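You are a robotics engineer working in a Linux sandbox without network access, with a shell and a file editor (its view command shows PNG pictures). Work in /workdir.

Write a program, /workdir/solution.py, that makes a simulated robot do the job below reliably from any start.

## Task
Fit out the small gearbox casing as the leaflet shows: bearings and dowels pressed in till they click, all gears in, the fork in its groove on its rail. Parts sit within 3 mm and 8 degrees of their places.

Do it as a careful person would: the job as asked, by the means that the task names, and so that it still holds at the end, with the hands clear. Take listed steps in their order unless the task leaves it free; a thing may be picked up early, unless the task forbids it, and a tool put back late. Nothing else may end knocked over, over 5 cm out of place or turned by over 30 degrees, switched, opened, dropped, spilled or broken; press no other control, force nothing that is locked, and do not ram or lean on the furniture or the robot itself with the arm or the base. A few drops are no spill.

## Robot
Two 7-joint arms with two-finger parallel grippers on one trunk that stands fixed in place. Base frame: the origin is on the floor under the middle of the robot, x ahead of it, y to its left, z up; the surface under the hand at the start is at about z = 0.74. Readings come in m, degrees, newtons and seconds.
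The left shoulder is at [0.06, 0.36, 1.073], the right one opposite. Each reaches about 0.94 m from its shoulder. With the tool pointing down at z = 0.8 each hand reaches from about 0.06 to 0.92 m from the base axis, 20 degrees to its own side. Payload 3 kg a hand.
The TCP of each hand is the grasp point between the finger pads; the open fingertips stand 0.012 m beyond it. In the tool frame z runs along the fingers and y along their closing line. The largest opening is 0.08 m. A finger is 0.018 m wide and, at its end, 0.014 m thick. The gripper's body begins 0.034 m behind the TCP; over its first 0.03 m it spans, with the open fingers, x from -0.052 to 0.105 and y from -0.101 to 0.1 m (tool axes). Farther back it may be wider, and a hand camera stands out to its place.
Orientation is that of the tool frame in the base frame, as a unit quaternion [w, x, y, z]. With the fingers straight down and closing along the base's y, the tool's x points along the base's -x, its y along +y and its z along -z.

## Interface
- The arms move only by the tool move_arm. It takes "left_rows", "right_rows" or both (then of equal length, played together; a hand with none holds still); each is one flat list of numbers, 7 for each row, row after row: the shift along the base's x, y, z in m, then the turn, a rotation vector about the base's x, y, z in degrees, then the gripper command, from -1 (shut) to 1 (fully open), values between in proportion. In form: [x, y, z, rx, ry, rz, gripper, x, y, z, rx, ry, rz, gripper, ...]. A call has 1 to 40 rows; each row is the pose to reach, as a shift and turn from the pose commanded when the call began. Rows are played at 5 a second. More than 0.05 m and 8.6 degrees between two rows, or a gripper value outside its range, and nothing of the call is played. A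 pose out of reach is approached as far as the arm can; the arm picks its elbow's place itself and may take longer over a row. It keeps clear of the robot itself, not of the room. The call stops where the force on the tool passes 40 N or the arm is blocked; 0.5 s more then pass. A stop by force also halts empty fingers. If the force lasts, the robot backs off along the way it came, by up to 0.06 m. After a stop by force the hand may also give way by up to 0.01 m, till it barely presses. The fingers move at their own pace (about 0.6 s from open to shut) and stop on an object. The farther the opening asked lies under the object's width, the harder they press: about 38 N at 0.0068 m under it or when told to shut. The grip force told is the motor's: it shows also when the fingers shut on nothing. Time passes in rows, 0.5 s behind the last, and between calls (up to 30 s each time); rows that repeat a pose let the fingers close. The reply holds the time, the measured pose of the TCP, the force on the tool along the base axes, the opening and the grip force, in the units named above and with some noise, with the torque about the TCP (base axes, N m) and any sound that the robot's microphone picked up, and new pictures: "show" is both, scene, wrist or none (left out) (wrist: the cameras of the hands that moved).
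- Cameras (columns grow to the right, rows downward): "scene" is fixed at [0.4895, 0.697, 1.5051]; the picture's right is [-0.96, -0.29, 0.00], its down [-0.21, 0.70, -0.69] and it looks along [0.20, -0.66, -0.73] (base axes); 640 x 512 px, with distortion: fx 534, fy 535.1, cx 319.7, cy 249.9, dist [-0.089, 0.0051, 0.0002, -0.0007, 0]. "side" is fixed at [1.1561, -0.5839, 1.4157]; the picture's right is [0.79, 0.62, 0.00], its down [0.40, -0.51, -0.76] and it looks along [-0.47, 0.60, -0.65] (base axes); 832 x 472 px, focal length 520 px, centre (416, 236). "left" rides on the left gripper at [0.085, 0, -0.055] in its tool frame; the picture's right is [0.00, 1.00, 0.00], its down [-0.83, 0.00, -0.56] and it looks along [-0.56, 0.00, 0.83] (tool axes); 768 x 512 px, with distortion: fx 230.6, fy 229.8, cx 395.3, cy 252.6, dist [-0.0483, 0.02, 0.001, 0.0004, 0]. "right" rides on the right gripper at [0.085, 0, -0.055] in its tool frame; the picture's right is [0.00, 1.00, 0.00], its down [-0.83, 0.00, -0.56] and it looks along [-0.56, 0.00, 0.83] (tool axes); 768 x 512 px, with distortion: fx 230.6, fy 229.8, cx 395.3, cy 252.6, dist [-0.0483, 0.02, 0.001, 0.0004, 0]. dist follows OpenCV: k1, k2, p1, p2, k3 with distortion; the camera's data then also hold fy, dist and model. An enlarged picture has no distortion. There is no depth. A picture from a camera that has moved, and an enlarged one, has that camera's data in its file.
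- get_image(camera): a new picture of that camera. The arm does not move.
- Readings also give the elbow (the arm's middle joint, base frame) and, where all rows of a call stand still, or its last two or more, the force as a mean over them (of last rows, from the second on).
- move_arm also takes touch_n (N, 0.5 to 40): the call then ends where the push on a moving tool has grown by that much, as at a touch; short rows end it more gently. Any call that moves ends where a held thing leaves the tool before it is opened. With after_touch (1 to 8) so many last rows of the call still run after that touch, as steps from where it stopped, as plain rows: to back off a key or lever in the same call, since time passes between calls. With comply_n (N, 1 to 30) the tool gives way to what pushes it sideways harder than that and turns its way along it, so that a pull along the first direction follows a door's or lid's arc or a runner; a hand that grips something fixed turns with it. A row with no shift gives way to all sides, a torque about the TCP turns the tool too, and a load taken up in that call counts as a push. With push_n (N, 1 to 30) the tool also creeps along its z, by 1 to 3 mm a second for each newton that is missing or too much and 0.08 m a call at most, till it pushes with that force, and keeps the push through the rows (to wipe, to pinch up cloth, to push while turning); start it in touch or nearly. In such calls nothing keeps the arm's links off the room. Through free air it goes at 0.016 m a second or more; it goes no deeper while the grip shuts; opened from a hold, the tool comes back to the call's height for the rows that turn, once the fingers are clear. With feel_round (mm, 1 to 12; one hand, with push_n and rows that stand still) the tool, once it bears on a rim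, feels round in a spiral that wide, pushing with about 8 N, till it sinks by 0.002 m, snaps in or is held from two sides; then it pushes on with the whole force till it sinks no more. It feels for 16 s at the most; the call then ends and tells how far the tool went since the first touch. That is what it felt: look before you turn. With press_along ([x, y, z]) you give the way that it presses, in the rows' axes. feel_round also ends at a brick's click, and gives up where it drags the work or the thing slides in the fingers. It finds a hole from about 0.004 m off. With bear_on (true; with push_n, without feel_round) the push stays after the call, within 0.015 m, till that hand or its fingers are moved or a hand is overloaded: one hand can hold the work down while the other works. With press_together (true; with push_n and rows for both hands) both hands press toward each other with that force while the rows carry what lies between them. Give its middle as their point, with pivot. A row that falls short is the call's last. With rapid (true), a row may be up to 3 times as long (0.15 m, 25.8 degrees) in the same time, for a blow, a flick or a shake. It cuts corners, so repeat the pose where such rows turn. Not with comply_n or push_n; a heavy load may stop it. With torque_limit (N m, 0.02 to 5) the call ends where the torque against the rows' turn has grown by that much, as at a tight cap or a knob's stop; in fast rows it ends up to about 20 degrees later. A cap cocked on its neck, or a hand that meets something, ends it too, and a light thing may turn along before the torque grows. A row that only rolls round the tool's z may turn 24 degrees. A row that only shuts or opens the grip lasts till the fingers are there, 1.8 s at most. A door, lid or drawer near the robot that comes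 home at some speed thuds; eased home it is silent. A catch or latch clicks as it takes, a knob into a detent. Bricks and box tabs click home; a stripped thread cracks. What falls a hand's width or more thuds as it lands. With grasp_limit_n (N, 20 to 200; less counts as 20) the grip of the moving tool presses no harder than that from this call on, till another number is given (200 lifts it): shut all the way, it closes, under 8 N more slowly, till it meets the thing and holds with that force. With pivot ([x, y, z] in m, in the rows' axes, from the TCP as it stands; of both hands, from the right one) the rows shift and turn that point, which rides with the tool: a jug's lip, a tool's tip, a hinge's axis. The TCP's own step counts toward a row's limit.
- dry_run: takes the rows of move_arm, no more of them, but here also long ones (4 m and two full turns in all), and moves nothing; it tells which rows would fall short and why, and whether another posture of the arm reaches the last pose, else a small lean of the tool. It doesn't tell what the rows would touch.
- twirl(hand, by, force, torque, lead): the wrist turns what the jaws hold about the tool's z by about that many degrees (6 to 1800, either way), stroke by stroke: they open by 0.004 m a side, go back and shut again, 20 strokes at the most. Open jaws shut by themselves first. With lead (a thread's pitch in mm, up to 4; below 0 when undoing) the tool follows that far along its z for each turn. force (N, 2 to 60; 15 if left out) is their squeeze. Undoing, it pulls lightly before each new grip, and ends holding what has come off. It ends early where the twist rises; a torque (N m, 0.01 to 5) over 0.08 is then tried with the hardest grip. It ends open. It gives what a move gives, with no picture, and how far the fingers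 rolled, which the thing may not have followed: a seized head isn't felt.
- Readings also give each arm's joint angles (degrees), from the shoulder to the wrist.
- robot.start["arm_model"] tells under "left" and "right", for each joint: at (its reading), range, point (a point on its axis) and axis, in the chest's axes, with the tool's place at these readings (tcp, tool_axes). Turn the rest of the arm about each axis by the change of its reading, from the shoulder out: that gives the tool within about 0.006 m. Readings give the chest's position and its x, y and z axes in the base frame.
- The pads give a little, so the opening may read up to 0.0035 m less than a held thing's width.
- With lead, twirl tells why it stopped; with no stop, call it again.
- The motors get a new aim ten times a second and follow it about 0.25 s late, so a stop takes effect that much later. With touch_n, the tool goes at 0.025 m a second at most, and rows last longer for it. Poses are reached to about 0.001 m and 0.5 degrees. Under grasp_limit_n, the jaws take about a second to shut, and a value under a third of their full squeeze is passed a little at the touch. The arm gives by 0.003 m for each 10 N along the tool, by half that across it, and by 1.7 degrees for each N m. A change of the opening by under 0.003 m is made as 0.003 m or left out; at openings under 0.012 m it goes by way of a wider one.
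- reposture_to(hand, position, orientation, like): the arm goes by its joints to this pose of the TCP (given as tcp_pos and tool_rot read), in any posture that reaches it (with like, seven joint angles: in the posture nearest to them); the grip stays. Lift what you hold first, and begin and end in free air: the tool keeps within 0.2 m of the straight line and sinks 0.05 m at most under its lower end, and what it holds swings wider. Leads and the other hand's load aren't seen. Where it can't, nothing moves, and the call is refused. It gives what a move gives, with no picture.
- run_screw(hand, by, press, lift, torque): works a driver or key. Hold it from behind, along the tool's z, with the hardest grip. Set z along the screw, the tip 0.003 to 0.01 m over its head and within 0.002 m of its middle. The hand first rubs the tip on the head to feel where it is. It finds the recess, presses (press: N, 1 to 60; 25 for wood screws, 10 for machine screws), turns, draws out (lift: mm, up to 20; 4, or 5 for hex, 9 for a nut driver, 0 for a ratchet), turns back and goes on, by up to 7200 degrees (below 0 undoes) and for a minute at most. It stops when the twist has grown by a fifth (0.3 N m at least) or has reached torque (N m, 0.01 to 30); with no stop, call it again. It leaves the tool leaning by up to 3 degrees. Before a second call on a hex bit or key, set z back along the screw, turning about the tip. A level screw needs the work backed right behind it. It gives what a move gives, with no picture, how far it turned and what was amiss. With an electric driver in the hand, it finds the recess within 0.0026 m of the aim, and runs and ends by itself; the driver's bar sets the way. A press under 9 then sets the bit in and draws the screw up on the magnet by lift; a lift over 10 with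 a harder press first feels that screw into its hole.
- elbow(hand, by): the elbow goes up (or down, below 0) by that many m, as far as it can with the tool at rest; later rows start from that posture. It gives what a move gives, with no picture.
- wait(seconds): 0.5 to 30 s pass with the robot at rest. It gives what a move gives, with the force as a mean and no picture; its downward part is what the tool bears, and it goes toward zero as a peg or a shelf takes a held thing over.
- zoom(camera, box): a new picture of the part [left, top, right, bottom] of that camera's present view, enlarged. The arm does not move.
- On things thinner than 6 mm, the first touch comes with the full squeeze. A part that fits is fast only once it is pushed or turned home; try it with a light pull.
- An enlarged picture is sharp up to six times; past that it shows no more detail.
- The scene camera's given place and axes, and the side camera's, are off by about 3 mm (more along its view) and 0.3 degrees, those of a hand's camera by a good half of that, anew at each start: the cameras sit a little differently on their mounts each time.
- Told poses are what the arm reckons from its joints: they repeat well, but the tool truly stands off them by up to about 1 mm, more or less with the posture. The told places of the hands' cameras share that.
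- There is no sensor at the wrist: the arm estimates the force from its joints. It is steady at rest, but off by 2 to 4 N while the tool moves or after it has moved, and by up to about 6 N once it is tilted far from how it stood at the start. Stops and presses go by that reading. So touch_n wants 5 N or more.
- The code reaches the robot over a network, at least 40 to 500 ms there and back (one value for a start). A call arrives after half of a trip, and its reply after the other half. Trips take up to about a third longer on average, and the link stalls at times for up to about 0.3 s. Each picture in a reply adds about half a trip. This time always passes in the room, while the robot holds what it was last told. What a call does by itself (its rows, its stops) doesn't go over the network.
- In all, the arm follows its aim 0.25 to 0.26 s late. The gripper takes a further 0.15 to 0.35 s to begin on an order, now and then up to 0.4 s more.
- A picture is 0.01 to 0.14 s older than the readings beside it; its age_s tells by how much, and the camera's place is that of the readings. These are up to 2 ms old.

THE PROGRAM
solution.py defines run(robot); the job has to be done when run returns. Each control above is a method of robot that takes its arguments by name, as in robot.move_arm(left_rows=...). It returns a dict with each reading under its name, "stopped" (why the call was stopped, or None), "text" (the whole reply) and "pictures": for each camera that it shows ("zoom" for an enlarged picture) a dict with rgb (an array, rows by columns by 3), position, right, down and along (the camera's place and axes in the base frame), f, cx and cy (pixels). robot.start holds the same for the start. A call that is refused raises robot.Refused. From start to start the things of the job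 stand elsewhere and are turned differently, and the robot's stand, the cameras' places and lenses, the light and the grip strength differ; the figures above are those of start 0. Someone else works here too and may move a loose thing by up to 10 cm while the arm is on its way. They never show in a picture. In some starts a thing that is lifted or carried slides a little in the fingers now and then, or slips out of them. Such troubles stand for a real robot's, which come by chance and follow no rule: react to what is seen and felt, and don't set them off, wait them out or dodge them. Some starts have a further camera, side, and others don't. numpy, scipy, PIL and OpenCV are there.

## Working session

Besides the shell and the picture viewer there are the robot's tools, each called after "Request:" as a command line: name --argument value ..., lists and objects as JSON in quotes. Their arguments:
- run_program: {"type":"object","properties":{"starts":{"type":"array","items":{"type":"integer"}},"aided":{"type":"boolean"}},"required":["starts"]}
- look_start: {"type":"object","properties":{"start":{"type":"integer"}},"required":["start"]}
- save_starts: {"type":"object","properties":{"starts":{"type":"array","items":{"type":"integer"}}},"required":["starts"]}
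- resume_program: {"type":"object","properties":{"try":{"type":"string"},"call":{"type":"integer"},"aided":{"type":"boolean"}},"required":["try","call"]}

Start 0 reads:
clock: 0.0
left_tcp_pos: [0.4963, 0.1573, 1.0124]
left_tool_rot: [0.0, 0.0, 1.0, 0.0]
left_ft_force: [0.0, 0.0, 0.0]
left_moment: [0.0, 0.0, 0.0]
left_grip_width: 0.08
left_grasp_force: 0.0
left_joint angles: [19.4, -7.2, 5.5, 136.2, 0.9, 51.0, 24.3]
left_elbow: [0.0969, 0.3388, 1.3969]
right_tcp_pos: [0.5895, -0.2835, 1.1008]
right_tool_rot: [0.0, 0.0, 1.0, 0.0]
right_ft_force: [0.0, 0.0, 0.0]
right_moment: [0.0, 0.0, 0.0]
right_grip_width: 0.08
right_grasp_force: 0.1
right_joint angles: [5.2, -3.4, 3.0, 118.1, 0.2, 65.3, 8.1]
right_elbow: [0.1232, -0.35, 1.393]
chest position: [0.0, 0.0, 1.0729]
chest axes: [[1.0, 0.0, 0.0], [0.0, 1.0, 0.0], [0.0, 0.0, 1.0]]
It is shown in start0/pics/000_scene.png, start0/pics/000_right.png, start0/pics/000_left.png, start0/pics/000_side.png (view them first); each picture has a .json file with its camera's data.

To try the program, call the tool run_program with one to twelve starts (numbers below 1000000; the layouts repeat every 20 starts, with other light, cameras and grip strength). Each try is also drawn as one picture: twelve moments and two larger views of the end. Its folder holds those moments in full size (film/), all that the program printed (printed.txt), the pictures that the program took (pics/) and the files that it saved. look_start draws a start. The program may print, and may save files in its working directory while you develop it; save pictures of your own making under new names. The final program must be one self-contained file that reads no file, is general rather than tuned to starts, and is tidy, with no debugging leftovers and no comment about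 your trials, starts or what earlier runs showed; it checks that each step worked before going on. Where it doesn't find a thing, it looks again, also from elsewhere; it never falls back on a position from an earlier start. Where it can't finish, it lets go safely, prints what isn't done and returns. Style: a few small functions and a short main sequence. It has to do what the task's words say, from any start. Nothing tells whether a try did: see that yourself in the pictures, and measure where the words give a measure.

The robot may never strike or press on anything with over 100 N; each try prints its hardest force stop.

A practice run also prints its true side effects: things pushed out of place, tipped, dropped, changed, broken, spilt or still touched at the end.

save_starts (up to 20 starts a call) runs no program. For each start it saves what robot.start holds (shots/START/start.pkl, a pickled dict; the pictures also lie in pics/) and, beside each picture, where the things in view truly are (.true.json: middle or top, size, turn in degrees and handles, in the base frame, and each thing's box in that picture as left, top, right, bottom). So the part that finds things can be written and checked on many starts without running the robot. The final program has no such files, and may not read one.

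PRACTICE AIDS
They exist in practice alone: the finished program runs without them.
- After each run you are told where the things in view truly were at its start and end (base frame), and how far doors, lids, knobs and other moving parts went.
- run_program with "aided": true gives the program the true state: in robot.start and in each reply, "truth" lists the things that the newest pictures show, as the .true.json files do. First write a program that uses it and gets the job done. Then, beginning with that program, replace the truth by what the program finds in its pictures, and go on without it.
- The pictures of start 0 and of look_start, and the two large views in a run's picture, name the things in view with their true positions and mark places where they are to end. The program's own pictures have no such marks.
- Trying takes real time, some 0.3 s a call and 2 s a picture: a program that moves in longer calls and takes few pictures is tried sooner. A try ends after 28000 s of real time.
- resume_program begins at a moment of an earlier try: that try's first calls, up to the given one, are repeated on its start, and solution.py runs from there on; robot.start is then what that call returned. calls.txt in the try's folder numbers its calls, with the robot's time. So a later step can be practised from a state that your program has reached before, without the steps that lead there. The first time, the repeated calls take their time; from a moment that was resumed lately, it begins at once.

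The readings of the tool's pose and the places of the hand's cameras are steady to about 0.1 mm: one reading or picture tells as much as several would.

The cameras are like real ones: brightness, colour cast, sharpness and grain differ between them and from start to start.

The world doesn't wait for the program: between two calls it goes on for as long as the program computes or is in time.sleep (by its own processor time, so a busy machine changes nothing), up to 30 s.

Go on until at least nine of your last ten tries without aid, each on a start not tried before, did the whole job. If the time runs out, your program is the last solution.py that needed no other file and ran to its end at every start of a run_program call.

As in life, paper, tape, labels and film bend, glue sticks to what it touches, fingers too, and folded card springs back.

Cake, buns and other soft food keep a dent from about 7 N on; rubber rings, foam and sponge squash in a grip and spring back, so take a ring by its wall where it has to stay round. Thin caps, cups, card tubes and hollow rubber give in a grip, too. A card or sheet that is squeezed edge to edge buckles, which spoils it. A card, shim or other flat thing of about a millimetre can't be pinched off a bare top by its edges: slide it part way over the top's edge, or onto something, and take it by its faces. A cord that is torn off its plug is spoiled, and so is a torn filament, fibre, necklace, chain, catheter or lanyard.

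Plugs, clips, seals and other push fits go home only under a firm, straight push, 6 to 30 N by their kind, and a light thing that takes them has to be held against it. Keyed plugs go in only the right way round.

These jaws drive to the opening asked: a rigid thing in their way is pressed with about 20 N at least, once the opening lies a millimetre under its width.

```bash
cd /workdir; ls -laR . | head -50; for f in start0/pics/*.json; do echo $f; cat $f; echo; done; nproc; free -g; python3 -c "import cv2, scipy, numpy; print(cv2.__version__, scipy.__version__, numpy.__version__)"; pip list 2>/dev/null
```

```text
.:
total 16
drwxr-xr-x  4 agent agent 4096 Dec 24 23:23 .
drwxr-xr-x 22 root  root  4096 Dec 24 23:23 ..
drwxr-xr-x  2 agent agent 4096 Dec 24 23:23 pics
drwxr-xr-x  3 agent agent 4096 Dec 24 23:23 start0

./pics:
total 8
drwxr-xr-x 2 agent agent 4096 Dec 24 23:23 .
drwxr-xr-x 4 agent agent 4096 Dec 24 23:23 ..

./start0:
total 12
drwxr-xr-x 3 agent agent 4096 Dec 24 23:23 .
drwxr-xr-x 4 agent agent 4096 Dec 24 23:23 ..
drwxr-xr-x 2 agent agent 4096 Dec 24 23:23 pics

./start0/pics:
total 2196
drwxr-xr-x 2 agent agent   4096 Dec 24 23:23 .
drwxr-xr-x 3 agent agent   4096 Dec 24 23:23 ..
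-rw-r--r-- 1 agent agent    268 Jan  1  1970 000_left.json
-rw-r--r-- 1 agent agent 507935 Jan  1  1970 000_left.png
-rw-r--r-- 1 agent agent    266 Jan  1  1970 000_right.json
-rw-r--r-- 1 agent agent 505883 Jan  1  1970 000_right.png
-rw-r--r-- 1 agent agent    275 Jan  1  1970 000_scene.json
-rw-r--r-- 1 agent agent 507583 Jan  1  1970 000_scene.png
-rw-r--r-- 1 agent agent    198 Jan  1  1970 000_side.json
-rw-r--r-- 1 agent agent 695641 Jan  1  1970 000_side.png
start0/pics/000_left.json
{"position": [0.4117, 0.1577, 1.0676], "right": [0.0006, 1.0, 0.0005], "down": [0.8265, -0.0008, 0.563], "along": [0.563, 0.0001, -0.8265], "f": 230.6, "cx": 395.3, "cy": 252.6, "fy": 229.8, "dist": [-0.0483, 0.02, 0.001, 0.0004, 0], "model": "radial", "age_s": 0.031}
start0/pics/000_right.json
{"position": [0.5039, -0.2833, 1.1559], "right": [0.0, 1.0, 0.0003], "down": [0.827, -0.0002, 0.5622], "along": [0.5622, 0.0003, -0.827], "f": 230.6, "cx": 395.3, "cy": 252.6, "fy": 229.8, "dist": [-0.0483, 0.02, 0.001, 0.0004, 0], "model": "radial", "age_s": 0.024}
start0/pics/000_scene.json
{"position": [0.4895, 0.697, 1.5051], "right": [-0.9582, -0.2861, 0.0], "down": [-0.2079, 0.6962, -0.687], "along": [0.1966, -0.6583, -0.7266], "f": 534.0, "cx": 319.7, "cy": 249.9, "fy": 535.1, "dist": [-0.089, 0.0051, 0.0002, -0.0007, 0], "model": "radial", "age_s": 0.044}
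start0/pics/000_side.json
{"position": [1.1561, -0.5839, 1.4157], "right": [0.7853, 0.6191, 0.0], "down": [0.3999, -0.5072, -0.7635], "along": [-0.4727, 0.5995, -0.6459], "f": 520.2, "cx": 416.0, "cy": 236.0, "age_s": 0.018}
2
               total        used        free      shared  buff/cache   available
Mem:               3           0           3           0           0           3
Swap:              0           0           0
4.12.0 1.16.1 2.3.5
```

View /workdir/start0/pics/000_scene.png

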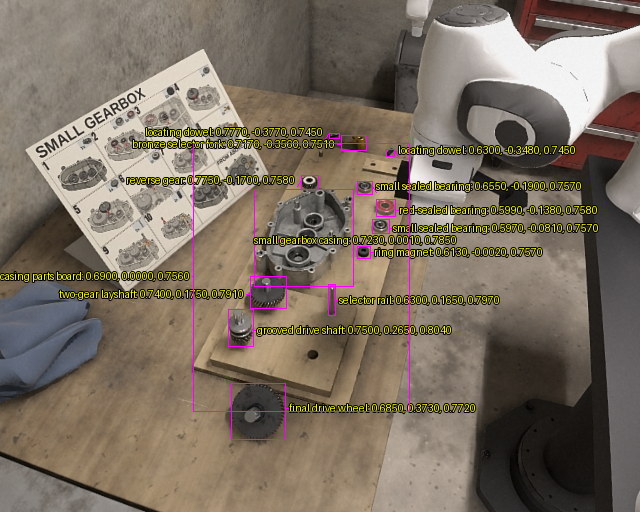

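View /workdir/start0/pics/000_right.png

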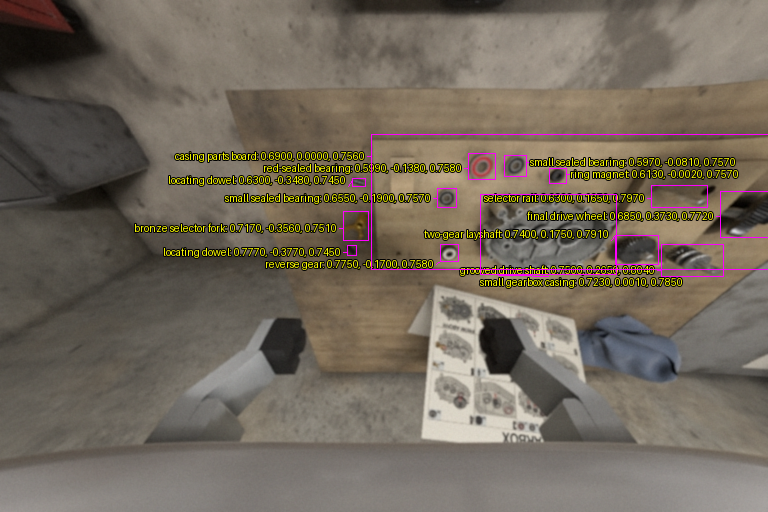

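View /workdir/start0/pics/000_left.png

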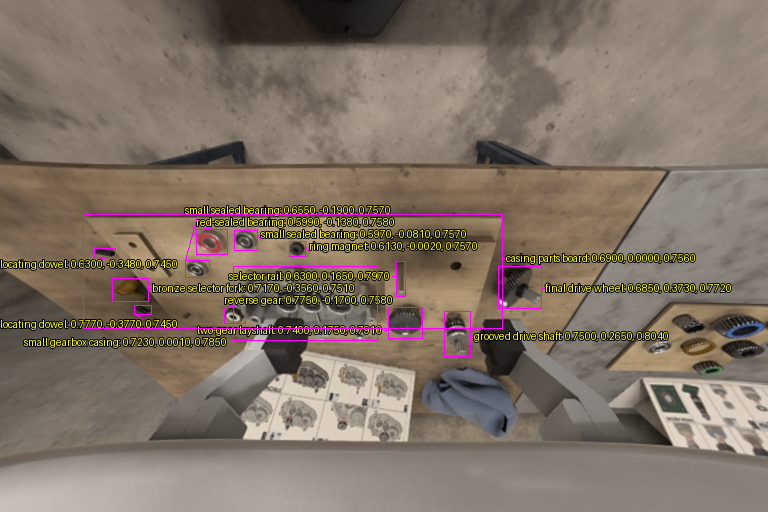

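View /workdir/start0/pics/000_side.png

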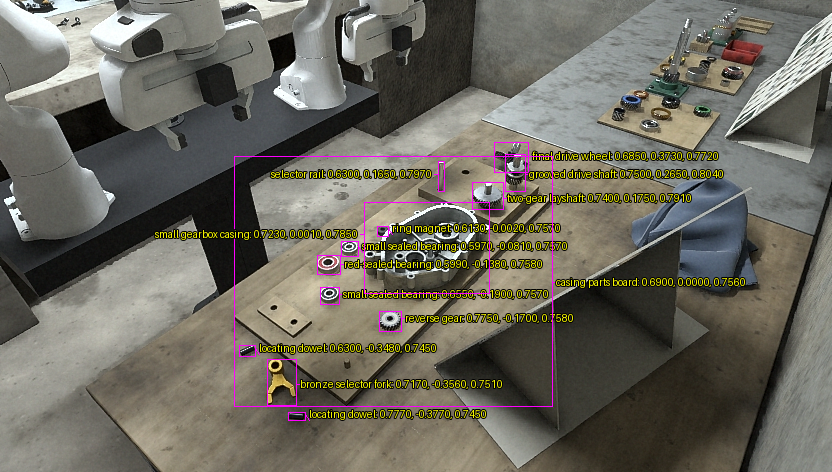

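Request:
save_starts --starts '[0,1,2,3,4,5,6,7,8,9,10,11,12,13,14,15,16,17,18,19]'

```text
shots/0: start.pkl, pics/000_scene.true.json, pics/000_right.true.json, pics/000_left.true.json, pics/000_side.true.json
shots/1: start.pkl, pics/000_scene.true.json, pics/000_right.true.json, pics/000_left.true.json, pics/000_side.true.json
shots/2: start.pkl, pics/000_scene.true.json, pics/000_right.true.json, pics/000_left.true.json, pics/000_side.true.json
shots/3: start.pkl, pics/000_scene.true.json, pics/000_right.true.json, pics/000_left.true.json, pics/000_side.true.json
shots/4: start.pkl, pics/000_scene.true.json, pics/000_right.true.json, pics/000_left.true.json, pics/000_side.true.json
shots/5: start.pkl, pics/000_scene.true.json, pics/000_right.true.json, pics/000_left.true.json, pics/000_side.true.json
shots/6: start.pkl, pics/000_scene.true.json, pics/000_right.true.json, pics/000_left.true.json, pics/000_side.true.json
shots/7: start.pkl, pics/000_scene.true.json, pics/000_right.true.json, pics/000_left.true.json, pics/000_side.true.json
shots/8: start.pkl, pics/000_scene.true.json, pics/000_right.true.json, pics/000_left.true.json, pics/000_side.true.json
shots/9: start.pkl, pics/000_scene.true.json, pics/000_right.true.json, pics/000_left.true.json, pics/000_side.true.json
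shots/10: start.pkl, pics/000_scene.true.json, pics/000_right.true.json, pics/000_left.true.json, pics/000_side.true.json
shots/11: start.pkl, pics/000_scene.true.json, pics/000_right.true.json, pics/000_left.true.json, pics/000_side.true.json
shots/12: start.pkl, pics/000_scene.true.json, pics/000_right.true.json, pics/000_left.true.json, pics/000_side.true.json
shots/13: start.pkl, pics/000_scene.true.json, pics/000_right.true.json, pics/000_left.true.json, pics/000_side.true.json
shots/14: start.pkl, pics/000_scene.true.json, pics/000_right.true.json, pics/000_left.true.json, pics/000_side.true.json
shots/15: start.pkl, pics/000_scene.true.json, pics/000_right.true.json, pics/000_left.true.json, pics/000_side.true.json
shots/16: start.pkl, pics/000_scene.true.json, pics/000_right.true.json, pics/000_left.true.json, pics/000_side.true.json
shots/17: start.pkl, pics/000_scene.true.json, pics/000_right.true.json, pics/000_left.true.json, pics/000_side.true.json
shots/18: start.pkl, pics/000_scene.true.json, pics/000_right.true.json, pics/000_left.true.json, pics/000_side.true.json
shots/19: start.pkl, pics/000_scene.true.json, pics/000_right.true.json, pics/000_left.true.json, pics/000_side.true.json
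```

```bash
cd /workdir; ls -R shots | head -40; ls pics | head; cat shots/0/*scene*.true.json 2>/dev/null || find . -name "*.true.json" | head
```

```text
shots:
0
1
10
11
12
13
14
15
16
17
18
19
2
3
4
5
6
7
8
9

shots/0:
pics
start.pkl

shots/0/pics:
000_left.json
000_left.png
000_left.true.json
000_right.json
000_right.png
000_right.true.json
000_scene.json
000_scene.png
000_scene.true.json
000_side.json
000_side.png
000_side.true.json

./shots/3/pics/000_side.true.json
./shots/3/pics/000_scene.true.json
./shots/3/pics/000_right.true.json
./shots/3/pics/000_left.true.json
./shots/8/pics/000_side.true.json
./shots/8/pics/000_scene.true.json
./shots/8/pics/000_right.true.json
./shots/8/pics/000_left.true.json
./shots/5/pics/000_side.true.json
./shots/5/pics/000_scene.true.json
```

```bash
cd /workdir; cat shots/0/pics/000_scene.true.json; echo; python3 -c "
import pickle
s=pickle.load(open('shots/0/start.pkl','rb'))
for k,v in s.items():
    if k=='pictures':
        for c,p in v.items():
            print(c,{a:(b.shape if hasattr(b,'shape') and b.ndim>1 else b) for a,b in p.items()})
    else: print(k,v)
"; for i in $(seq 0 19); do ls shots/$i/pics/*.png | wc -l; done | tr '\n' ' '
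```

```text
{"time_s": 0.0, "things": [{"name": "ring magnet", "centre": [0.613, -0.002, 0.757], "size": [0.022, 0.022, 0.01], "yaw": -132.0, "tilt": 0, "foot_top_z": [0.752, 0.762], "box": [357, 246, 370, 258]}, {"name": "final drive wheel", "centre": [0.685, 0.373, 0.772], "size": [0.077, 0.077, 0.071], "yaw": 78.0, "tilt": 38, "foot_top_z": [0.717, 0.828], "box": [231, 383, 285, 439]}, {"name": "two-gear layshaft", "centre": [0.74, 0.175, 0.791], "size": [0.057, 0.057, 0.075], "yaw": -90.0, "tilt": 0, "foot_top_z": [0.754, 0.829], "box": [250, 276, 286, 308]}, {"name": "reverse gear", "centre": [0.775, -0.17, 0.758], "size": [0.033, 0.033, 0.012], "yaw": -90.0, "tilt": 0, "foot_top_z": [0.752, 0.764], "box": [301, 175, 318, 189]}, {"name": "grooved drive shaft", "centre": [0.75, 0.265, 0.804], "size": [0.036, 0.035, 0.101], "yaw": -90.0, "tilt": 0, "foot_top_z": [0.754, 0.855], "box": [228, 309, 253, 346]}, {"name": "bronze selector fork", "centre": [0.717, -0.356, 0.751], "size": [0.061, 0.04, 0.028], "yaw": 147.0, "tilt": 18, "foot_top_z": [0.728, 0.773], "box": [341, 135, 366, 150]}, {"name": "selector rail", "centre": [0.63, 0.165, 0.797], "size": [0.01, 0.01, 0.09], "yaw": -90.0, "tilt": 0, "foot_top_z": [0.752, 0.842], "box": [328, 284, 335, 315]}, {"name": "red-sealed bearing", "centre": [0.599, -0.138, 0.758], "size": [0.04, 0.04, 0.012], "yaw": -170.0, "tilt": 0, "foot_top_z": [0.752, 0.764], "box": [376, 199, 395, 216]}, {"name": "small sealed bearing", "centre": [0.597, -0.081, 0.757], "size": [0.032, 0.032, 0.01], "yaw": 162.0, "tilt": 0, "foot_top_z": [0.752, 0.762], "box": [372, 219, 389, 233]}, {"name": "small sealed bearing", "centre": [0.655, -0.19, 0.757], "size": [0.032, 0.032, 0.01], "yaw": -90.0, "tilt": 0, "foot_top_z": [0.752, 0.762], "box": [357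, 181, 372, 194]}, {"name": "locating dowel", "centre": [0.777, -0.377, 0.745], "size": [0.01, 0.01, 0.022], "yaw": -57.0, "tilt": 90, "foot_top_z": [0.74, 0.75], "box": [329, 133, 339, 138]}, {"name": "locating dowel", "centre": [0.63, -0.348, 0.745], "size": [0.01, 0.01, 0.022], "yaw": -17.0, "tilt": 90, "foot_top_z": [0.74, 0.75], "box": [386, 149, 394, 156]}, {"name": "casing parts board", "centre": [0.69, 0.0, 0.756], "size": [0.64, 0.26, 0.033], "yaw": -90.0, "tilt": 0, "foot_top_z": [0.74, 0.773], "box": [193, 143, 409, 411]}, {"name": "small gearbox casing", "centre": [0.723, 0.001, 0.785], "size": [0.243, 0.161, 0.066], "yaw": -90.0, "tilt": 0, "foot_top_z": [0.752, 0.818], "box": [254, 189, 353, 286]}]}
stopped None
text clock: 0.0
left_tcp_pos: [0.4963, 0.1573, 1.0124]
left_tool_rot: [0.0, 0.0, 1.0, 0.0]
left_ft_force: [0.0, 0.0, 0.0]
left_moment: [0.0, 0.0, 0.0]
left_grip_width: 0.08
left_grasp_force: 0.0
left_joint angles: [19.4, -7.2, 5.5, 136.2, 0.9, 51.0, 24.3]
left_elbow: [0.0969, 0.3388, 1.3969]
right_tcp_pos: [0.5895, -0.2835, 1.1008]
right_tool_rot: [0.0, 0.0, 1.0, 0.0]
right_ft_force: [0.0, 0.0, 0.0]
right_moment: [0.0, 0.0, 0.0]
right_grip_width: 0.08
right_grasp_force: 0.1
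right_joint angles: [5.2, -3.4, 3.0, 118.1, 0.2, 65.3, 8.1]
right_elbow: [0.1232, -0.35, 1.393]
chest position: [0.0, 0.0, 1.0729]
chest axes: [[1.0, 0.0, 0.0], [0.0, 1.0, 0.0], [0.0, 0.0, 1.0]]
clock 0.0
left_tcp_pos [0.4963, 0.1573, 1.0124]
left_tool_rot [0.0, 0.0, 1.0, 0.0]
left_ft_force [0.0, 0.0, 0.0]
left_moment [0.0, 0.0, 0.0]
left_grip_width 0.08
left_grasp_force 0.0
left_joint angles [19.4, -7.2, 5.5, 136.2, 0.9, 51.0, 24.3]
left_elbow [0.0969, 0.3388, 1.3969]
right_tcp_pos [0.5895, -0.2835, 1.1008]
right_tool_rot [0.0, 0.0, 1.0, 0.0]
right_ft_force [0.0, 0.0, 0.0]
right_moment [0.0, 0.0, 0.0]
right_grip_width 0.08
right_grasp_force 0.1
right_joint angles [5.2, -3.4, 3.0, 118.1, 0.2, 65.3, 8.1]
right_elbow [0.1232, -0.35, 1.393]
chest position [0.0, 0.0, 1.0729]
chest axes [[1.0, 0.0, 0.0], [0.0, 1.0, 0.0], [0.0, 0.0, 1.0]]
scene {'position': array([0.4895, 0.697 , 1.5051]), 'right': array([-0.9582, -0.2861,  0.    ]), 'down': array([-0.2079,  0.6962, -0.687 ]), 'along': array([ 0.1966, -0.6583, -0.7266]), 'f': 534.0, 'cx': 319.7, 'cy': 249.9, 'fy': 535.1, 'dist': array([-0.089 ,  0.0051,  0.0002, -0.0007,  0.    ]), 'model': 'radial', 'age_s': 0.044, 'rgb': (512, 640, 3)}
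right {'position': array([ 0.5039, -0.2833,  1.1559]), 'right': array([0.e+00, 1.e+00, 3.e-04]), 'down': array([ 8.270e-01, -2.000e-04,  5.622e-01]), 'along': array([ 5.622e-01,  3.000e-04, -8.270e-01]), 'f': 230.6, 'cx': 395.3, 'cy': 252.6, 'fy': 229.8, 'dist': array([-0.0483,  0.02  ,  0.001 ,  0.0004,  0.    ]), 'model': 'radial', 'age_s': 0.024, 'rgb': (512, 768, 3)}
left {'position': array([0.4117, 0.1577, 1.0676]), 'right': array([6.e-04, 1.e+00, 5.e-04]), 'down': array([ 8.265e-01, -8.000e-04,  5.630e-01]), 'along': array([ 5.630e-01,  1.000e-04, -8.265e-01]), 'f': 230.6, 'cx': 395.3, 'cy': 252.6, 'fy': 229.8, 'dist': array([-0.0483,  0.02  ,  0.001 ,  0.0004,  0.    ]), 'model': 'radial', 'age_s': 0.031, 'rgb': (512, 768, 3)}
side {'position': array([ 1.1561, -0.5839,  1.4157]), 'right': array([0.7853, 0.6191, 0.    ]), 'down': array([ 0.3999, -0.5072, -0.7635]), 'along': array([-0.4727,  0.5995, -0.6459]), 'f': 520.2, 'cx': 416.0, 'cy': 236.0, 'age_s': 0.018, 'rgb': (472, 832, 3)}
arm_model {'left': {'at': [19.37, -7.17, 5.51, 136.15, 0.86, 50.96, 24.26], 'range': [[-164.0, 164.0], [-99.0, 99.0], [-164.0, 164.0], [6.0, 174.0], [-164.0, 164.0], [-33.0, 179.0], [-209.0, 119.0]], 'point': [[0.06, 0.36, 0.0], [0.06, 0.36, 0.0], [0.0228, 0.3731, 0.3135], [0.097, 0.3386, 0.3238], [0.4158, 0.1934, 0.1462], [0.4158, 0.1934, 0.1462], [0.4961, 0.1572, 0.0392]], 'axis': [[0.0, 0.0, -1.0], [0.3316, 0.9434, 0.0], [0.1178, -0.0414, -0.9922], [0.4199, 0.9075, 0.012], [-0.7083, 0.3194, 0.6295], [0.4114, 0.9115, 0.0004], [-0.0006, -0.0001, 1.0]], 'slides': [False, False, False, False, False, False, False], 'tcp': [0.4962, 0.1573, -0.0608], 'tool_axes': [[-1.0, 0.0005, -0.0006], [0.0005, 1.0, 0.0001], [0.0006, 0.0001, -1.0]]}, 'right': {'at': [5.19, -3.4, 3.0, 118.08, 0.19, 65.3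, 8.09], 'range': [[-164.0, 164.0], [-99.0, 99.0], [-164.0, 164.0], [6.0, 174.0], [-164.0, 164.0], [-33.0, 179.0], [-209.0, 119.0]], 'point': [[0.06, -0.36, 0.0], [0.06, -0.36, 0.0], [0.0413, -0.3617, 0.3154], [0.1229, -0.35, 0.3203], [0.5024, -0.2957, 0.2349], [0.5024, -0.2957, 0.2349], [0.5895, -0.2833, 0.1279]], 'axis': [[0.0, 0.0, 1.0], [-0.0904, 0.9959, 0.0], [-0.0591, -0.0054, 0.9982], [-0.1423, 0.9898, -0.0031], [0.8996, 0.128, -0.4176], [-0.1409, 0.99, -0.0001], [0.0002, 0.0, -1.0]], 'slides': [False, False, False, False, False, False, False], 'tcp': [0.5895, -0.2833, 0.0279], 'tool_axes': [[-1.0, -0.0002, -0.0002], [-0.0002, 1.0, 0.0], [0.0002, 0.0, -1.0]]}}
4 4 4 4 4 4 4 4 4 4 4 4 4 4 4 4 4 4 4 4 
```

```bash
cd /workdir; cat > tab.py <<'E'
import json,pickle,glob
for i in range(20):
    th={}
    for c in ['scene','left','right','side']:
        try: j=json.load(open(f'shots/{i}/pics/000_{c}.true.json'))
        except: continue
        for t in j['things']:
            th[(t['name'],tuple(t['centre']))]=t
    s=pickle.load(open(f'shots/{i}/start.pkl','rb'))
    print('---',i,s['left_tcp_pos'],s['right_tcp_pos'],s['chest position'], list(s['pictures']))
    for k in sorted(th):
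        t=th[k]; print('   %-22s'%t['name'],t['centre'],t['size'],t['yaw'],t['tilt'],t['foot_top_z'])
E
python3 tab.py | head -130
```

```text
--- 0 [0.4963, 0.1573, 1.0124] [0.5895, -0.2835, 1.1008] [0.0, 0.0, 1.0729] ['scene', 'right', 'left', 'side']
   bronze selector fork   [0.717, -0.356, 0.751] [0.061, 0.04, 0.028] 147.0 18 [0.728, 0.773]
   casing parts board     [0.69, 0.0, 0.756] [0.64, 0.26, 0.033] -90.0 0 [0.74, 0.773]
   final drive wheel      [0.685, 0.373, 0.772] [0.077, 0.077, 0.071] 78.0 38 [0.717, 0.828]
   grooved drive shaft    [0.75, 0.265, 0.804] [0.036, 0.035, 0.101] -90.0 0 [0.754, 0.855]
   locating dowel         [0.63, -0.348, 0.745] [0.01, 0.01, 0.022] -17.0 90 [0.74, 0.75]
   locating dowel         [0.777, -0.377, 0.745] [0.01, 0.01, 0.022] -57.0 90 [0.74, 0.75]
   red-sealed bearing     [0.599, -0.138, 0.758] [0.04, 0.04, 0.012] -170.0 0 [0.752, 0.764]
   reverse gear           [0.775, -0.17, 0.758] [0.033, 0.033, 0.012] -90.0 0 [0.752, 0.764]
   ring magnet            [0.613, -0.002, 0.757] [0.022, 0.022, 0.01] -132.0 0 [0.752, 0.762]
   selector rail          [0.63, 0.165, 0.797] [0.01, 0.01, 0.09] -90.0 0 [0.752, 0.842]
   small gearbox casing   [0.723, 0.001, 0.785] [0.243, 0.161, 0.066] -90.0 0 [0.752, 0.818]
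   small sealed bearing   [0.597, -0.081, 0.757] [0.032, 0.032, 0.01] 162.0 0 [0.752, 0.762]
   small sealed bearing   [0.655, -0.19, 0.757] [0.032, 0.032, 0.01] -90.0 0 [0.752, 0.762]
   two-gear layshaft      [0.74, 0.175, 0.791] [0.057, 0.057, 0.075] -90.0 0 [0.754, 0.829]
--- 1 [0.6448, 0.2111, 1.0582] [0.6088, -0.2417, 1.0596] [0.0002, 0.0001, 1.0731] ['scene', 'right', 'left', 'side']
   bronze selector fork   [0.576, -0.193, 0.763] [0.061, 0.04, 0.028] -115.0 18 [0.74, 0.785]
   casing parts board     [0.54, 0.05, 0.756] [0.64, 0.26, 0.033] -90.0 0 [0.74, 0.773]
   final drive wheel      [0.518, 0.425, 0.772] [0.077, 0.077, 0.071] 104.0 38 [0.717, 0.828]
   gearbox leaflet        [0.877, -0.015, 0.873] [0.42, 0.193, 0.265] -84.0 0 [0.74, 1.005]
   grooved drive shaft    [0.613, 0.389, 0.79] [0.036, 0.035, 0.101] -135.0 0 [0.74, 0.841]
   locating dowel         [0.524, -0.188, 0.757] [0.01, 0.01, 0.022] 60.0 90 [0.752, 0.762]
   locating dowel         [0.601, -0.29, 0.745] [0.01, 0.01, 0.022] 61.0 90 [0.74, 0.75]
   red-sealed bearing     [0.56, -0.12, 0.758] [0.04, 0.04, 0.012] -90.0 0 [0.752, 0.764]
   reverse gear           [0.645, -0.129, 0.758] [0.033, 0.033, 0.012] 72.0 0 [0.752, 0.764]
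   ring magnet            [0.442, -0.107, 0.757] [0.022, 0.022, 0.01] 155.0 0 [0.752, 0.762]
   selector rail          [0.48, 0.215, 0.797] [0.01, 0.01, 0.09] -90.0 0 [0.752, 0.842]
   small gearbox casing   [0.573, 0.051, 0.785] [0.243, 0.161, 0.066] -90.0 0 [0.752, 0.818]
   small sealed bearing   [0.455, -0.156, 0.757] [0.032, 0.032, 0.01] 75.0 0 [0.752, 0.762]
   small sealed bearing   [0.457, 0.053, 0.757] [0.032, 0.032, 0.01] 140.0 0 [0.752, 0.762]
   two-gear layshaft      [0.433, 0.143, 0.789] [0.057, 0.057, 0.075] -58.0 0 [0.752, 0.827]
--- 2 [0.6273, 0.1882, 1.0973] [0.4948, -0.2582, 1.045] [0.0001, -0.0002, 1.0729] ['scene', 'right', 'left', 'side']
   bronze selector fork   [0.626, -0.387, 0.754] [0.061, 0.04, 0.028] -92.0 1 [0.739, 0.768]
   casing parts board     [0.59, -0.05, 0.756] [0.64, 0.26, 0.033] -90.0 0 [0.74, 0.773]
   final drive wheel      [0.565, 0.303, 0.775] [0.077, 0.077, 0.071] -90.0 0 [0.74, 0.811]
   grooved drive shaft    [0.663, 0.284, 0.79] [0.036, 0.035, 0.101] 118.0 0 [0.74, 0.841]
   locating dowel         [0.537, -0.42, 0.745] [0.01, 0.01, 0.022] -107.0 90 [0.74, 0.75]
   locating dowel         [0.673, -0.337, 0.757] [0.01, 0.01, 0.022] 20.0 90 [0.752, 0.762]
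   red-sealed bearing     [0.501, -0.05, 0.758] [0.04, 0.04, 0.012] -1.0 0 [0.752, 0.764]
   reverse gear           [0.651, -0.228, 0.758] [0.033, 0.033, 0.012] -153.0 0 [0.752, 0.764]
   ring magnet            [0.6, -0.232, 0.757] [0.022, 0.022, 0.01] 139.0 0 [0.752, 0.762]
   selector rail          [0.53, 0.115, 0.797] [0.01, 0.01, 0.09] -90.0 0 [0.752, 0.842]
   small gearbox casing   [0.623, -0.049, 0.785] [0.243, 0.161, 0.066] -90.0 0 [0.752, 0.818]
   small sealed bearing   [0.481, 0.063, 0.757] [0.032, 0.032, 0.01] -51.0 0 [0.752, 0.762]
   small sealed bearing   [0.489, -0.26, 0.757] [0.032, 0.032, 0.01] -176.0 0 [0.752, 0.762]
   two-gear layshaft      [0.699, 0.131, 0.789] [0.057, 0.057, 0.075] 120.0 0 [0.752, 0.827]
--- 3 [0.5537, 0.2721, 1.0532] [0.4893, -0.2259, 1.0471] [0.0001, -0.0, 1.0732] ['scene', 'right', 'left', 'side']
   bronze selector fork   [0.741, -0.243, 0.762] [0.061, 0.04, 0.028] 170.0 18 [0.739, 0.785]
   casing parts board     [0.64, 0.05, 0.756] [0.64, 0.26, 0.033] -90.0 0 [0.74, 0.773]
   final drive wheel      [0.585, 0.305, 0.789] [0.077, 0.077, 0.071] -90.0 0 [0.754, 0.825]
   grooved drive shaft    [0.645, 0.404, 0.79] [0.036, 0.035, 0.101] 117.0 0 [0.74, 0.841]
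   locating dowel         [0.568, -0.298, 0.745] [0.01, 0.01, 0.022] -69.0 90 [0.74, 0.75]
   locating dowel         [0.627, -0.354, 0.745] [0.01, 0.01, 0.022] 128.0 90 [0.74, 0.75]
   red-sealed bearing     [0.552, 0.023, 0.758] [0.04, 0.04, 0.012] 176.0 0 [0.752, 0.764]
   reverse gear           [0.722, -0.138, 0.758] [0.033, 0.033, 0.012] 2.0 0 [0.752, 0.764]
   ring magnet            [0.566, 0.124, 0.757] [0.022, 0.022, 0.01] -66.0 0 [0.752, 0.762]
   selector rail          [0.58, 0.215, 0.797] [0.01, 0.01, 0.09] -90.0 0 [0.752, 0.842]
   small gearbox casing   [0.673, 0.051, 0.785] [0.243, 0.161, 0.066] -90.0 0 [0.752, 0.818]
   small sealed bearing   [0.549, -0.08, 0.757] [0.032, 0.032, 0.01] -138.0 0 [0.752, 0.762]
   small sealed bearing   [0.657, -0.119, 0.757] [0.032, 0.032, 0.01] -52.0 0 [0.752, 0.762]
   two-gear layshaft      [0.69, 0.225, 0.791] [0.057, 0.057, 0.075] -90.0 0 [0.754, 0.829]
--- 4 [0.4772, 0.1909, 1.1004] [0.6492, -0.2242, 1.0955] [0.0001, -0.0002, 1.073] ['scene', 'right', 'left', 'side']
   bronze selector fork   [0.56, -0.353, 0.751] [0.061, 0.04, 0.028] 16.0 18 [0.728, 0.773]
   casing parts board     [0.54, 0.02, 0.756] [0.64, 0.26, 0.033] -90.0 0 [0.74, 0.773]
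   final drive wheel      [0.486, 0.339, 0.789] [0.077, 0.077, 0.071] -133.0 1 [0.753, 0.826]
   gearbox leaflet        [0.832, -0.094, 0.873] [0.42, 0.193, 0.265] -96.0 0 [0.74, 1.005]
   grooved drive shaft    [0.585, 0.537, 0.757] [0.036, 0.035, 0.101] 5.0 86 [0.729, 0.786]
   locating dowel         [0.498, -0.402, 0.745] [0.01, 0.01, 0.022] -72.0 90 [0.74, 0.75]
   locating dowel         [0.582, -0.271, 0.757] [0.01, 0.01, 0.022] 12.0 90 [0.752, 0.762]
   red-sealed bearing     [0.445, -0.005, 0.758] [0.04, 0.04, 0.012] -101.0 0 [0.752, 0.764]
   reverse gear           [0.625, -0.15, 0.758] [0.033, 0.033, 0.012] -90.0 0 [0.752, 0.764]
   ring magnet            [0.46, 0.073, 0.757] [0.022, 0.022, 0.01] -150.0 0 [0.752, 0.762]
   selector rail          [0.48, 0.185, 0.797] [0.01, 0.01, 0.09] -90.0 0 [0.752, 0.842]
   small gearbox casing   [0.573, 0.021, 0.785] [0.243, 0.161, 0.066] -90.0 0 [0.752, 0.818]
   small sealed bearing   [0.441, -0.117, 0.757] [0.032, 0.032, 0.01] 107.0 0 [0.752, 0.762]
   small sealed bearing   [0.496, -0.134, 0.757] [0.032, 0.032, 0.01] 14.0 0 [0.752, 0.762]
   two-gear layshaft      [0.59, 0.195, 0.791] [0.057, 0.057, 0.075] -90.0 0 [0.754, 0.829]
--- 5 [0.5087, 0.2288, 1.0958] [0.553, -0.1913, 0.999] [0.0001, -0.0001, 1.0729] ['scene', 'right', 'left', 'side']
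   bronze selector fork   [0.605, -0.286, 0.754] [0.061, 0.04, 0.028] -146.0 1 [0.739, 0.768]
   casing parts board     [0.59, 0.05, 0.756] [0.64, 0.26, 0.033] -90.0 0 [0.74, 0.773]
   final drive wheel      [0.535, 0.305, 0.789] [0.077, 0.077, 0.071] -90.0 0 [0.754, 0.825]
   grooved drive shaft    [0.552, 0.399, 0.79] [0.036, 0.035, 0.101] 93.0 0 [0.74, 0.841]
   locating dowel         [0.547, -0.187, 0.757] [0.01, 0.01, 0.022] 90.0 90 [0.752, 0.762]
   locating dowel         [0.609, -0.227, 0.757] [0.01, 0.01, 0.022] -14.0 90 [0.752, 0.762]
   red-sealed bearing     [0.493, 0.12, 0.758] [0.04, 0.04, 0.012] 55.0 0 [0.752, 0.764]
   reverse gear           [0.505, 0.032, 0.758] [0.033, 0.033, 0.012] -23.0 0 [0.752, 0.764]
   ring magnet            [0.515, -0.036, 0.757] [0.022, 0.022, 0.01] -73.0 0 [0.752, 0.762]
   selector rail          [0.53, 0.215, 0.797] [0.01, 0.01, 0.09] -90.0 0 [0.752, 0.842]
   small gearbox casing   [0.623, 0.051, 0.785] [0.243, 0.161, 0.066] -90.0 0 [0.752, 0.818]
   small sealed bearing   [0.488, -0.141, 0.757] [0.032, 0.032, 0.01] -113.0 0 [0.752, 0.762]
   small sealed bearing   [0.588, -0.15, 0.757] [0.032, 0.032, 0.01] -13.0 0 [0.752, 0.762]
   two-gear layshaft      [0.7, 0.226, 0.79] [0.057, 0.057, 0.075] 28.0 8 [0.748, 0.833]
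--- 6 [0.5362, 0.2697, 1.0198] [0.6219, -0.2051, 1.0828] [-0.0, -0.0, 1.0729] ['scene', 'right', 'left', 'side']
   bronze selector fork   [0.582, -0.287, 0.751] [0.061, 0.04, 0.028] 11.0 18 [0.728, 0.773]
   casing parts board     [0.59, 0.05, 0.756] [0.64, 0.26, 0.033] -90.0 0 [0.74, 0.773]
   final drive wheel      [0.501, 0.414, 0.772] [0.077, 0.077, 0.071] 34.0 38 [0.712, 0.833]
   grooved drive shaft    [0.628, 0.404, 0.79] [0.036, 0.035, 0.101] 91.0 0 [0.74, 0.841]
   locating dowel         [0.649, -0.219, 0.757] [0.01, 0.01, 0.022] -68.0 90 [0.752, 0.762]
   locating dowel         [0.697, -0.337, 0.745] [0.01, 0.01, 0.022] -13.0 90 [0.74, 0.75]
   red-sealed bearing     [0.61, -0.12, 0.758] [0.04, 0.04, 0.012] -90.0 0 [0.752, 0.764]
   reverse gear           [0.668, -0.107, 0.758] [0.033, 0.033, 0.012] -147.0 0 [0.752, 0.764]
   ring magnet            [0.495, -0.071, 0.757] [0.022, 0.022, 0.01] -115.0 0 [0.752, 0.762]
   selector rail          [0.53, 0.215, 0.797] [0.01, 0.01, 0.09] -90.0 0 [0.752, 0.842]
   small gearbox casing   [0.623, 0.051, 0.785] [0.243, 0.161, 0.066] -90.0 0 [0.752, 0.818]
   small sealed bearing   [0.5, -0.14, 0.757] [0.032, 0.032, 0.01] -90.0 0 [0.752, 0.762]
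   small sealed bearing   [0.555, -0.14, 0.757] [0.032, 0.032, 0.01] -90.0 0 [0.752, 0.762]
   two-gear layshaft      [0.481, 0.042, 0.789] [0.057, 0.057, 0.075] -170.0 0 [0.752, 0.827]
--- 7 [0.409, 0.0337, 1.0534] [0.4455, -0.2864, 1.0138] [0.0, 0.0002, 1.0729] ['scene', 'right', 'left', 'side']
   bronze selector fork   [0.682, -0.379, 0.763] [0.061, 0.04, 0.028] 35.0 18 [0.74, 0.785]
   casing parts board     [0.64, -0.1, 0.756] [0.64, 0.26, 0.033] -90.0 0 [0.74, 0.773]
   final drive wheel      [0.585, 0.155, 0.789] [0.077, 0.077, 0.071] -90.0 0 [0.754, 0.825]
   grooved drive shaft    [0.64, 0.233, 0.79] [0.036, 0.035, 0.101] 141.0 0 [0.74, 0.841]
   locating dowel         [0.63, -0.346, 0.757] [0.01, 0.01, 0.022] -177.0 90 [0.752, 0.762]
   locating dowel         [0.638, -0.447, 0.745] [0.01, 0.01, 0.022] -118.0 90 [0.74, 0.75]
   red-sealed bearing     [0.549, -0.099, 0.758] [0.04, 0.04, 0.012] 76.0 0 [0.752, 0.764]
   reverse gear           [0.733, -0.287, 0.758] [0.033, 0.033, 0.012] 78.0 0 [0.752, 0.764]
   ring magnet            [0.56, -0.198, 0.757] [0.022, 0.022, 0.01] 141.0 0 [0.752, 0.762]
   selector rail          [0.58, 0.065, 0.797] [0.01, 0.01, 0.09] -90.0 0 [0.752, 0.842]
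   small gearbox casing   [0.673, -0.099, 0.785] [0.243, 0.161, 0.066] -90.0 0 [0.752, 0.818]
   small sealed bearing   [0.55, -0.29, 0.757] [0.032, 0.032, 0.01] -90.0 0 [0.752, 0.762]
   small sealed bearing   [0.661, -0.277, 0.757] [0.032, 0.032, 0.01] -35.0 0 [0.752, 0.762]
   two-gear layshaft      [0.69, 0.075, 0.791] [0.057, 0.057, 0.075] -90.0 0 [0.754, 0.829]
--- 8 [0.6088, 0.1896, 1.0686] [0.4801, -0.3016, 1.0827] [0.0001, -0.0, 1.073] ['scene', 'right', 'left', 'side']
   bronze selector fork   [0.653, -0.347, 0.751] [0.061, 0.04, 0.028] -3.0 18 [0.728, 0.773]
   casing parts board     [0.59, 0.0, 0.756] [0.64, 0.26, 0.033] -90.0 0 [0.74, 0.773]
   final drive wheel      [0.476, 0.266, 0.787] [0.077, 0.077, 0.071] -91.0 0 [0.752, 0.823]
   grooved drive shaft    [0.65, 0.265, 0.804] [0.036, 0.035, 0.101] -90.0 0 [0.754, 0.855]
   locating dowel         [0.558, -0.229, 0.757] [0.01, 0.01, 0.022] -36.0 90 [0.752, 0.762]
   locating dowel         [0.596, -0.285, 0.757] [0.01, 0.01, 0.022] 151.0 90 [0.752, 0.762]
   red-sealed bearing     [0.61, -0.17, 0.758] [0.04, 0.04, 0.012] -90.0 0 [0.752, 0.764]Traceback (most recent call last):
  File "/workdir/tab.py", line 12, in <module>
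    t=th[k]; print('   %-22s'%t['name'],t['centre'],t['size'],t['yaw'],t['tilt'],t['foot_top_z'])
             ~~~~~^^^^^^^^^^^^^^^^^^^^^^^^^^^^^^^^^^^^^^^^^^^^^^^^^^^^^^^^^^^^^^^^^^^^^^^^^^^^^^^
BrokenPipeError: [Errno 32] Broken pipe
```

```bash
cd /workdir; python3 -c "
import cv2,numpy as np
ims=[cv2.imread(f'shots/{i}/pics/000_scene.png') for i in range(20)]
print([im.shape for im in ims])
ims=[cv2.resize(im,(500,400),interpolation=cv2.INTER_AREA) for im in ims]
cv2.imwrite('m1.png',np.vstack([np.hstack(ims[r*4:r*4+4]) for r in range(5)]))
"
```

```text
[(512, 640, 3), (512, 640, 3), (512, 640, 3), (512, 640, 3), (512, 640, 3), (512, 640, 3), (512, 640, 3), (512, 640, 3), (512, 640, 3), (512, 640, 3), (512, 640, 3), (512, 640, 3), (512, 640, 3), (512, 640, 3), (512, 640, 3), (512, 640, 3), (512, 640, 3), (512, 640, 3), (512, 640, 3), (512, 640, 3)]
```

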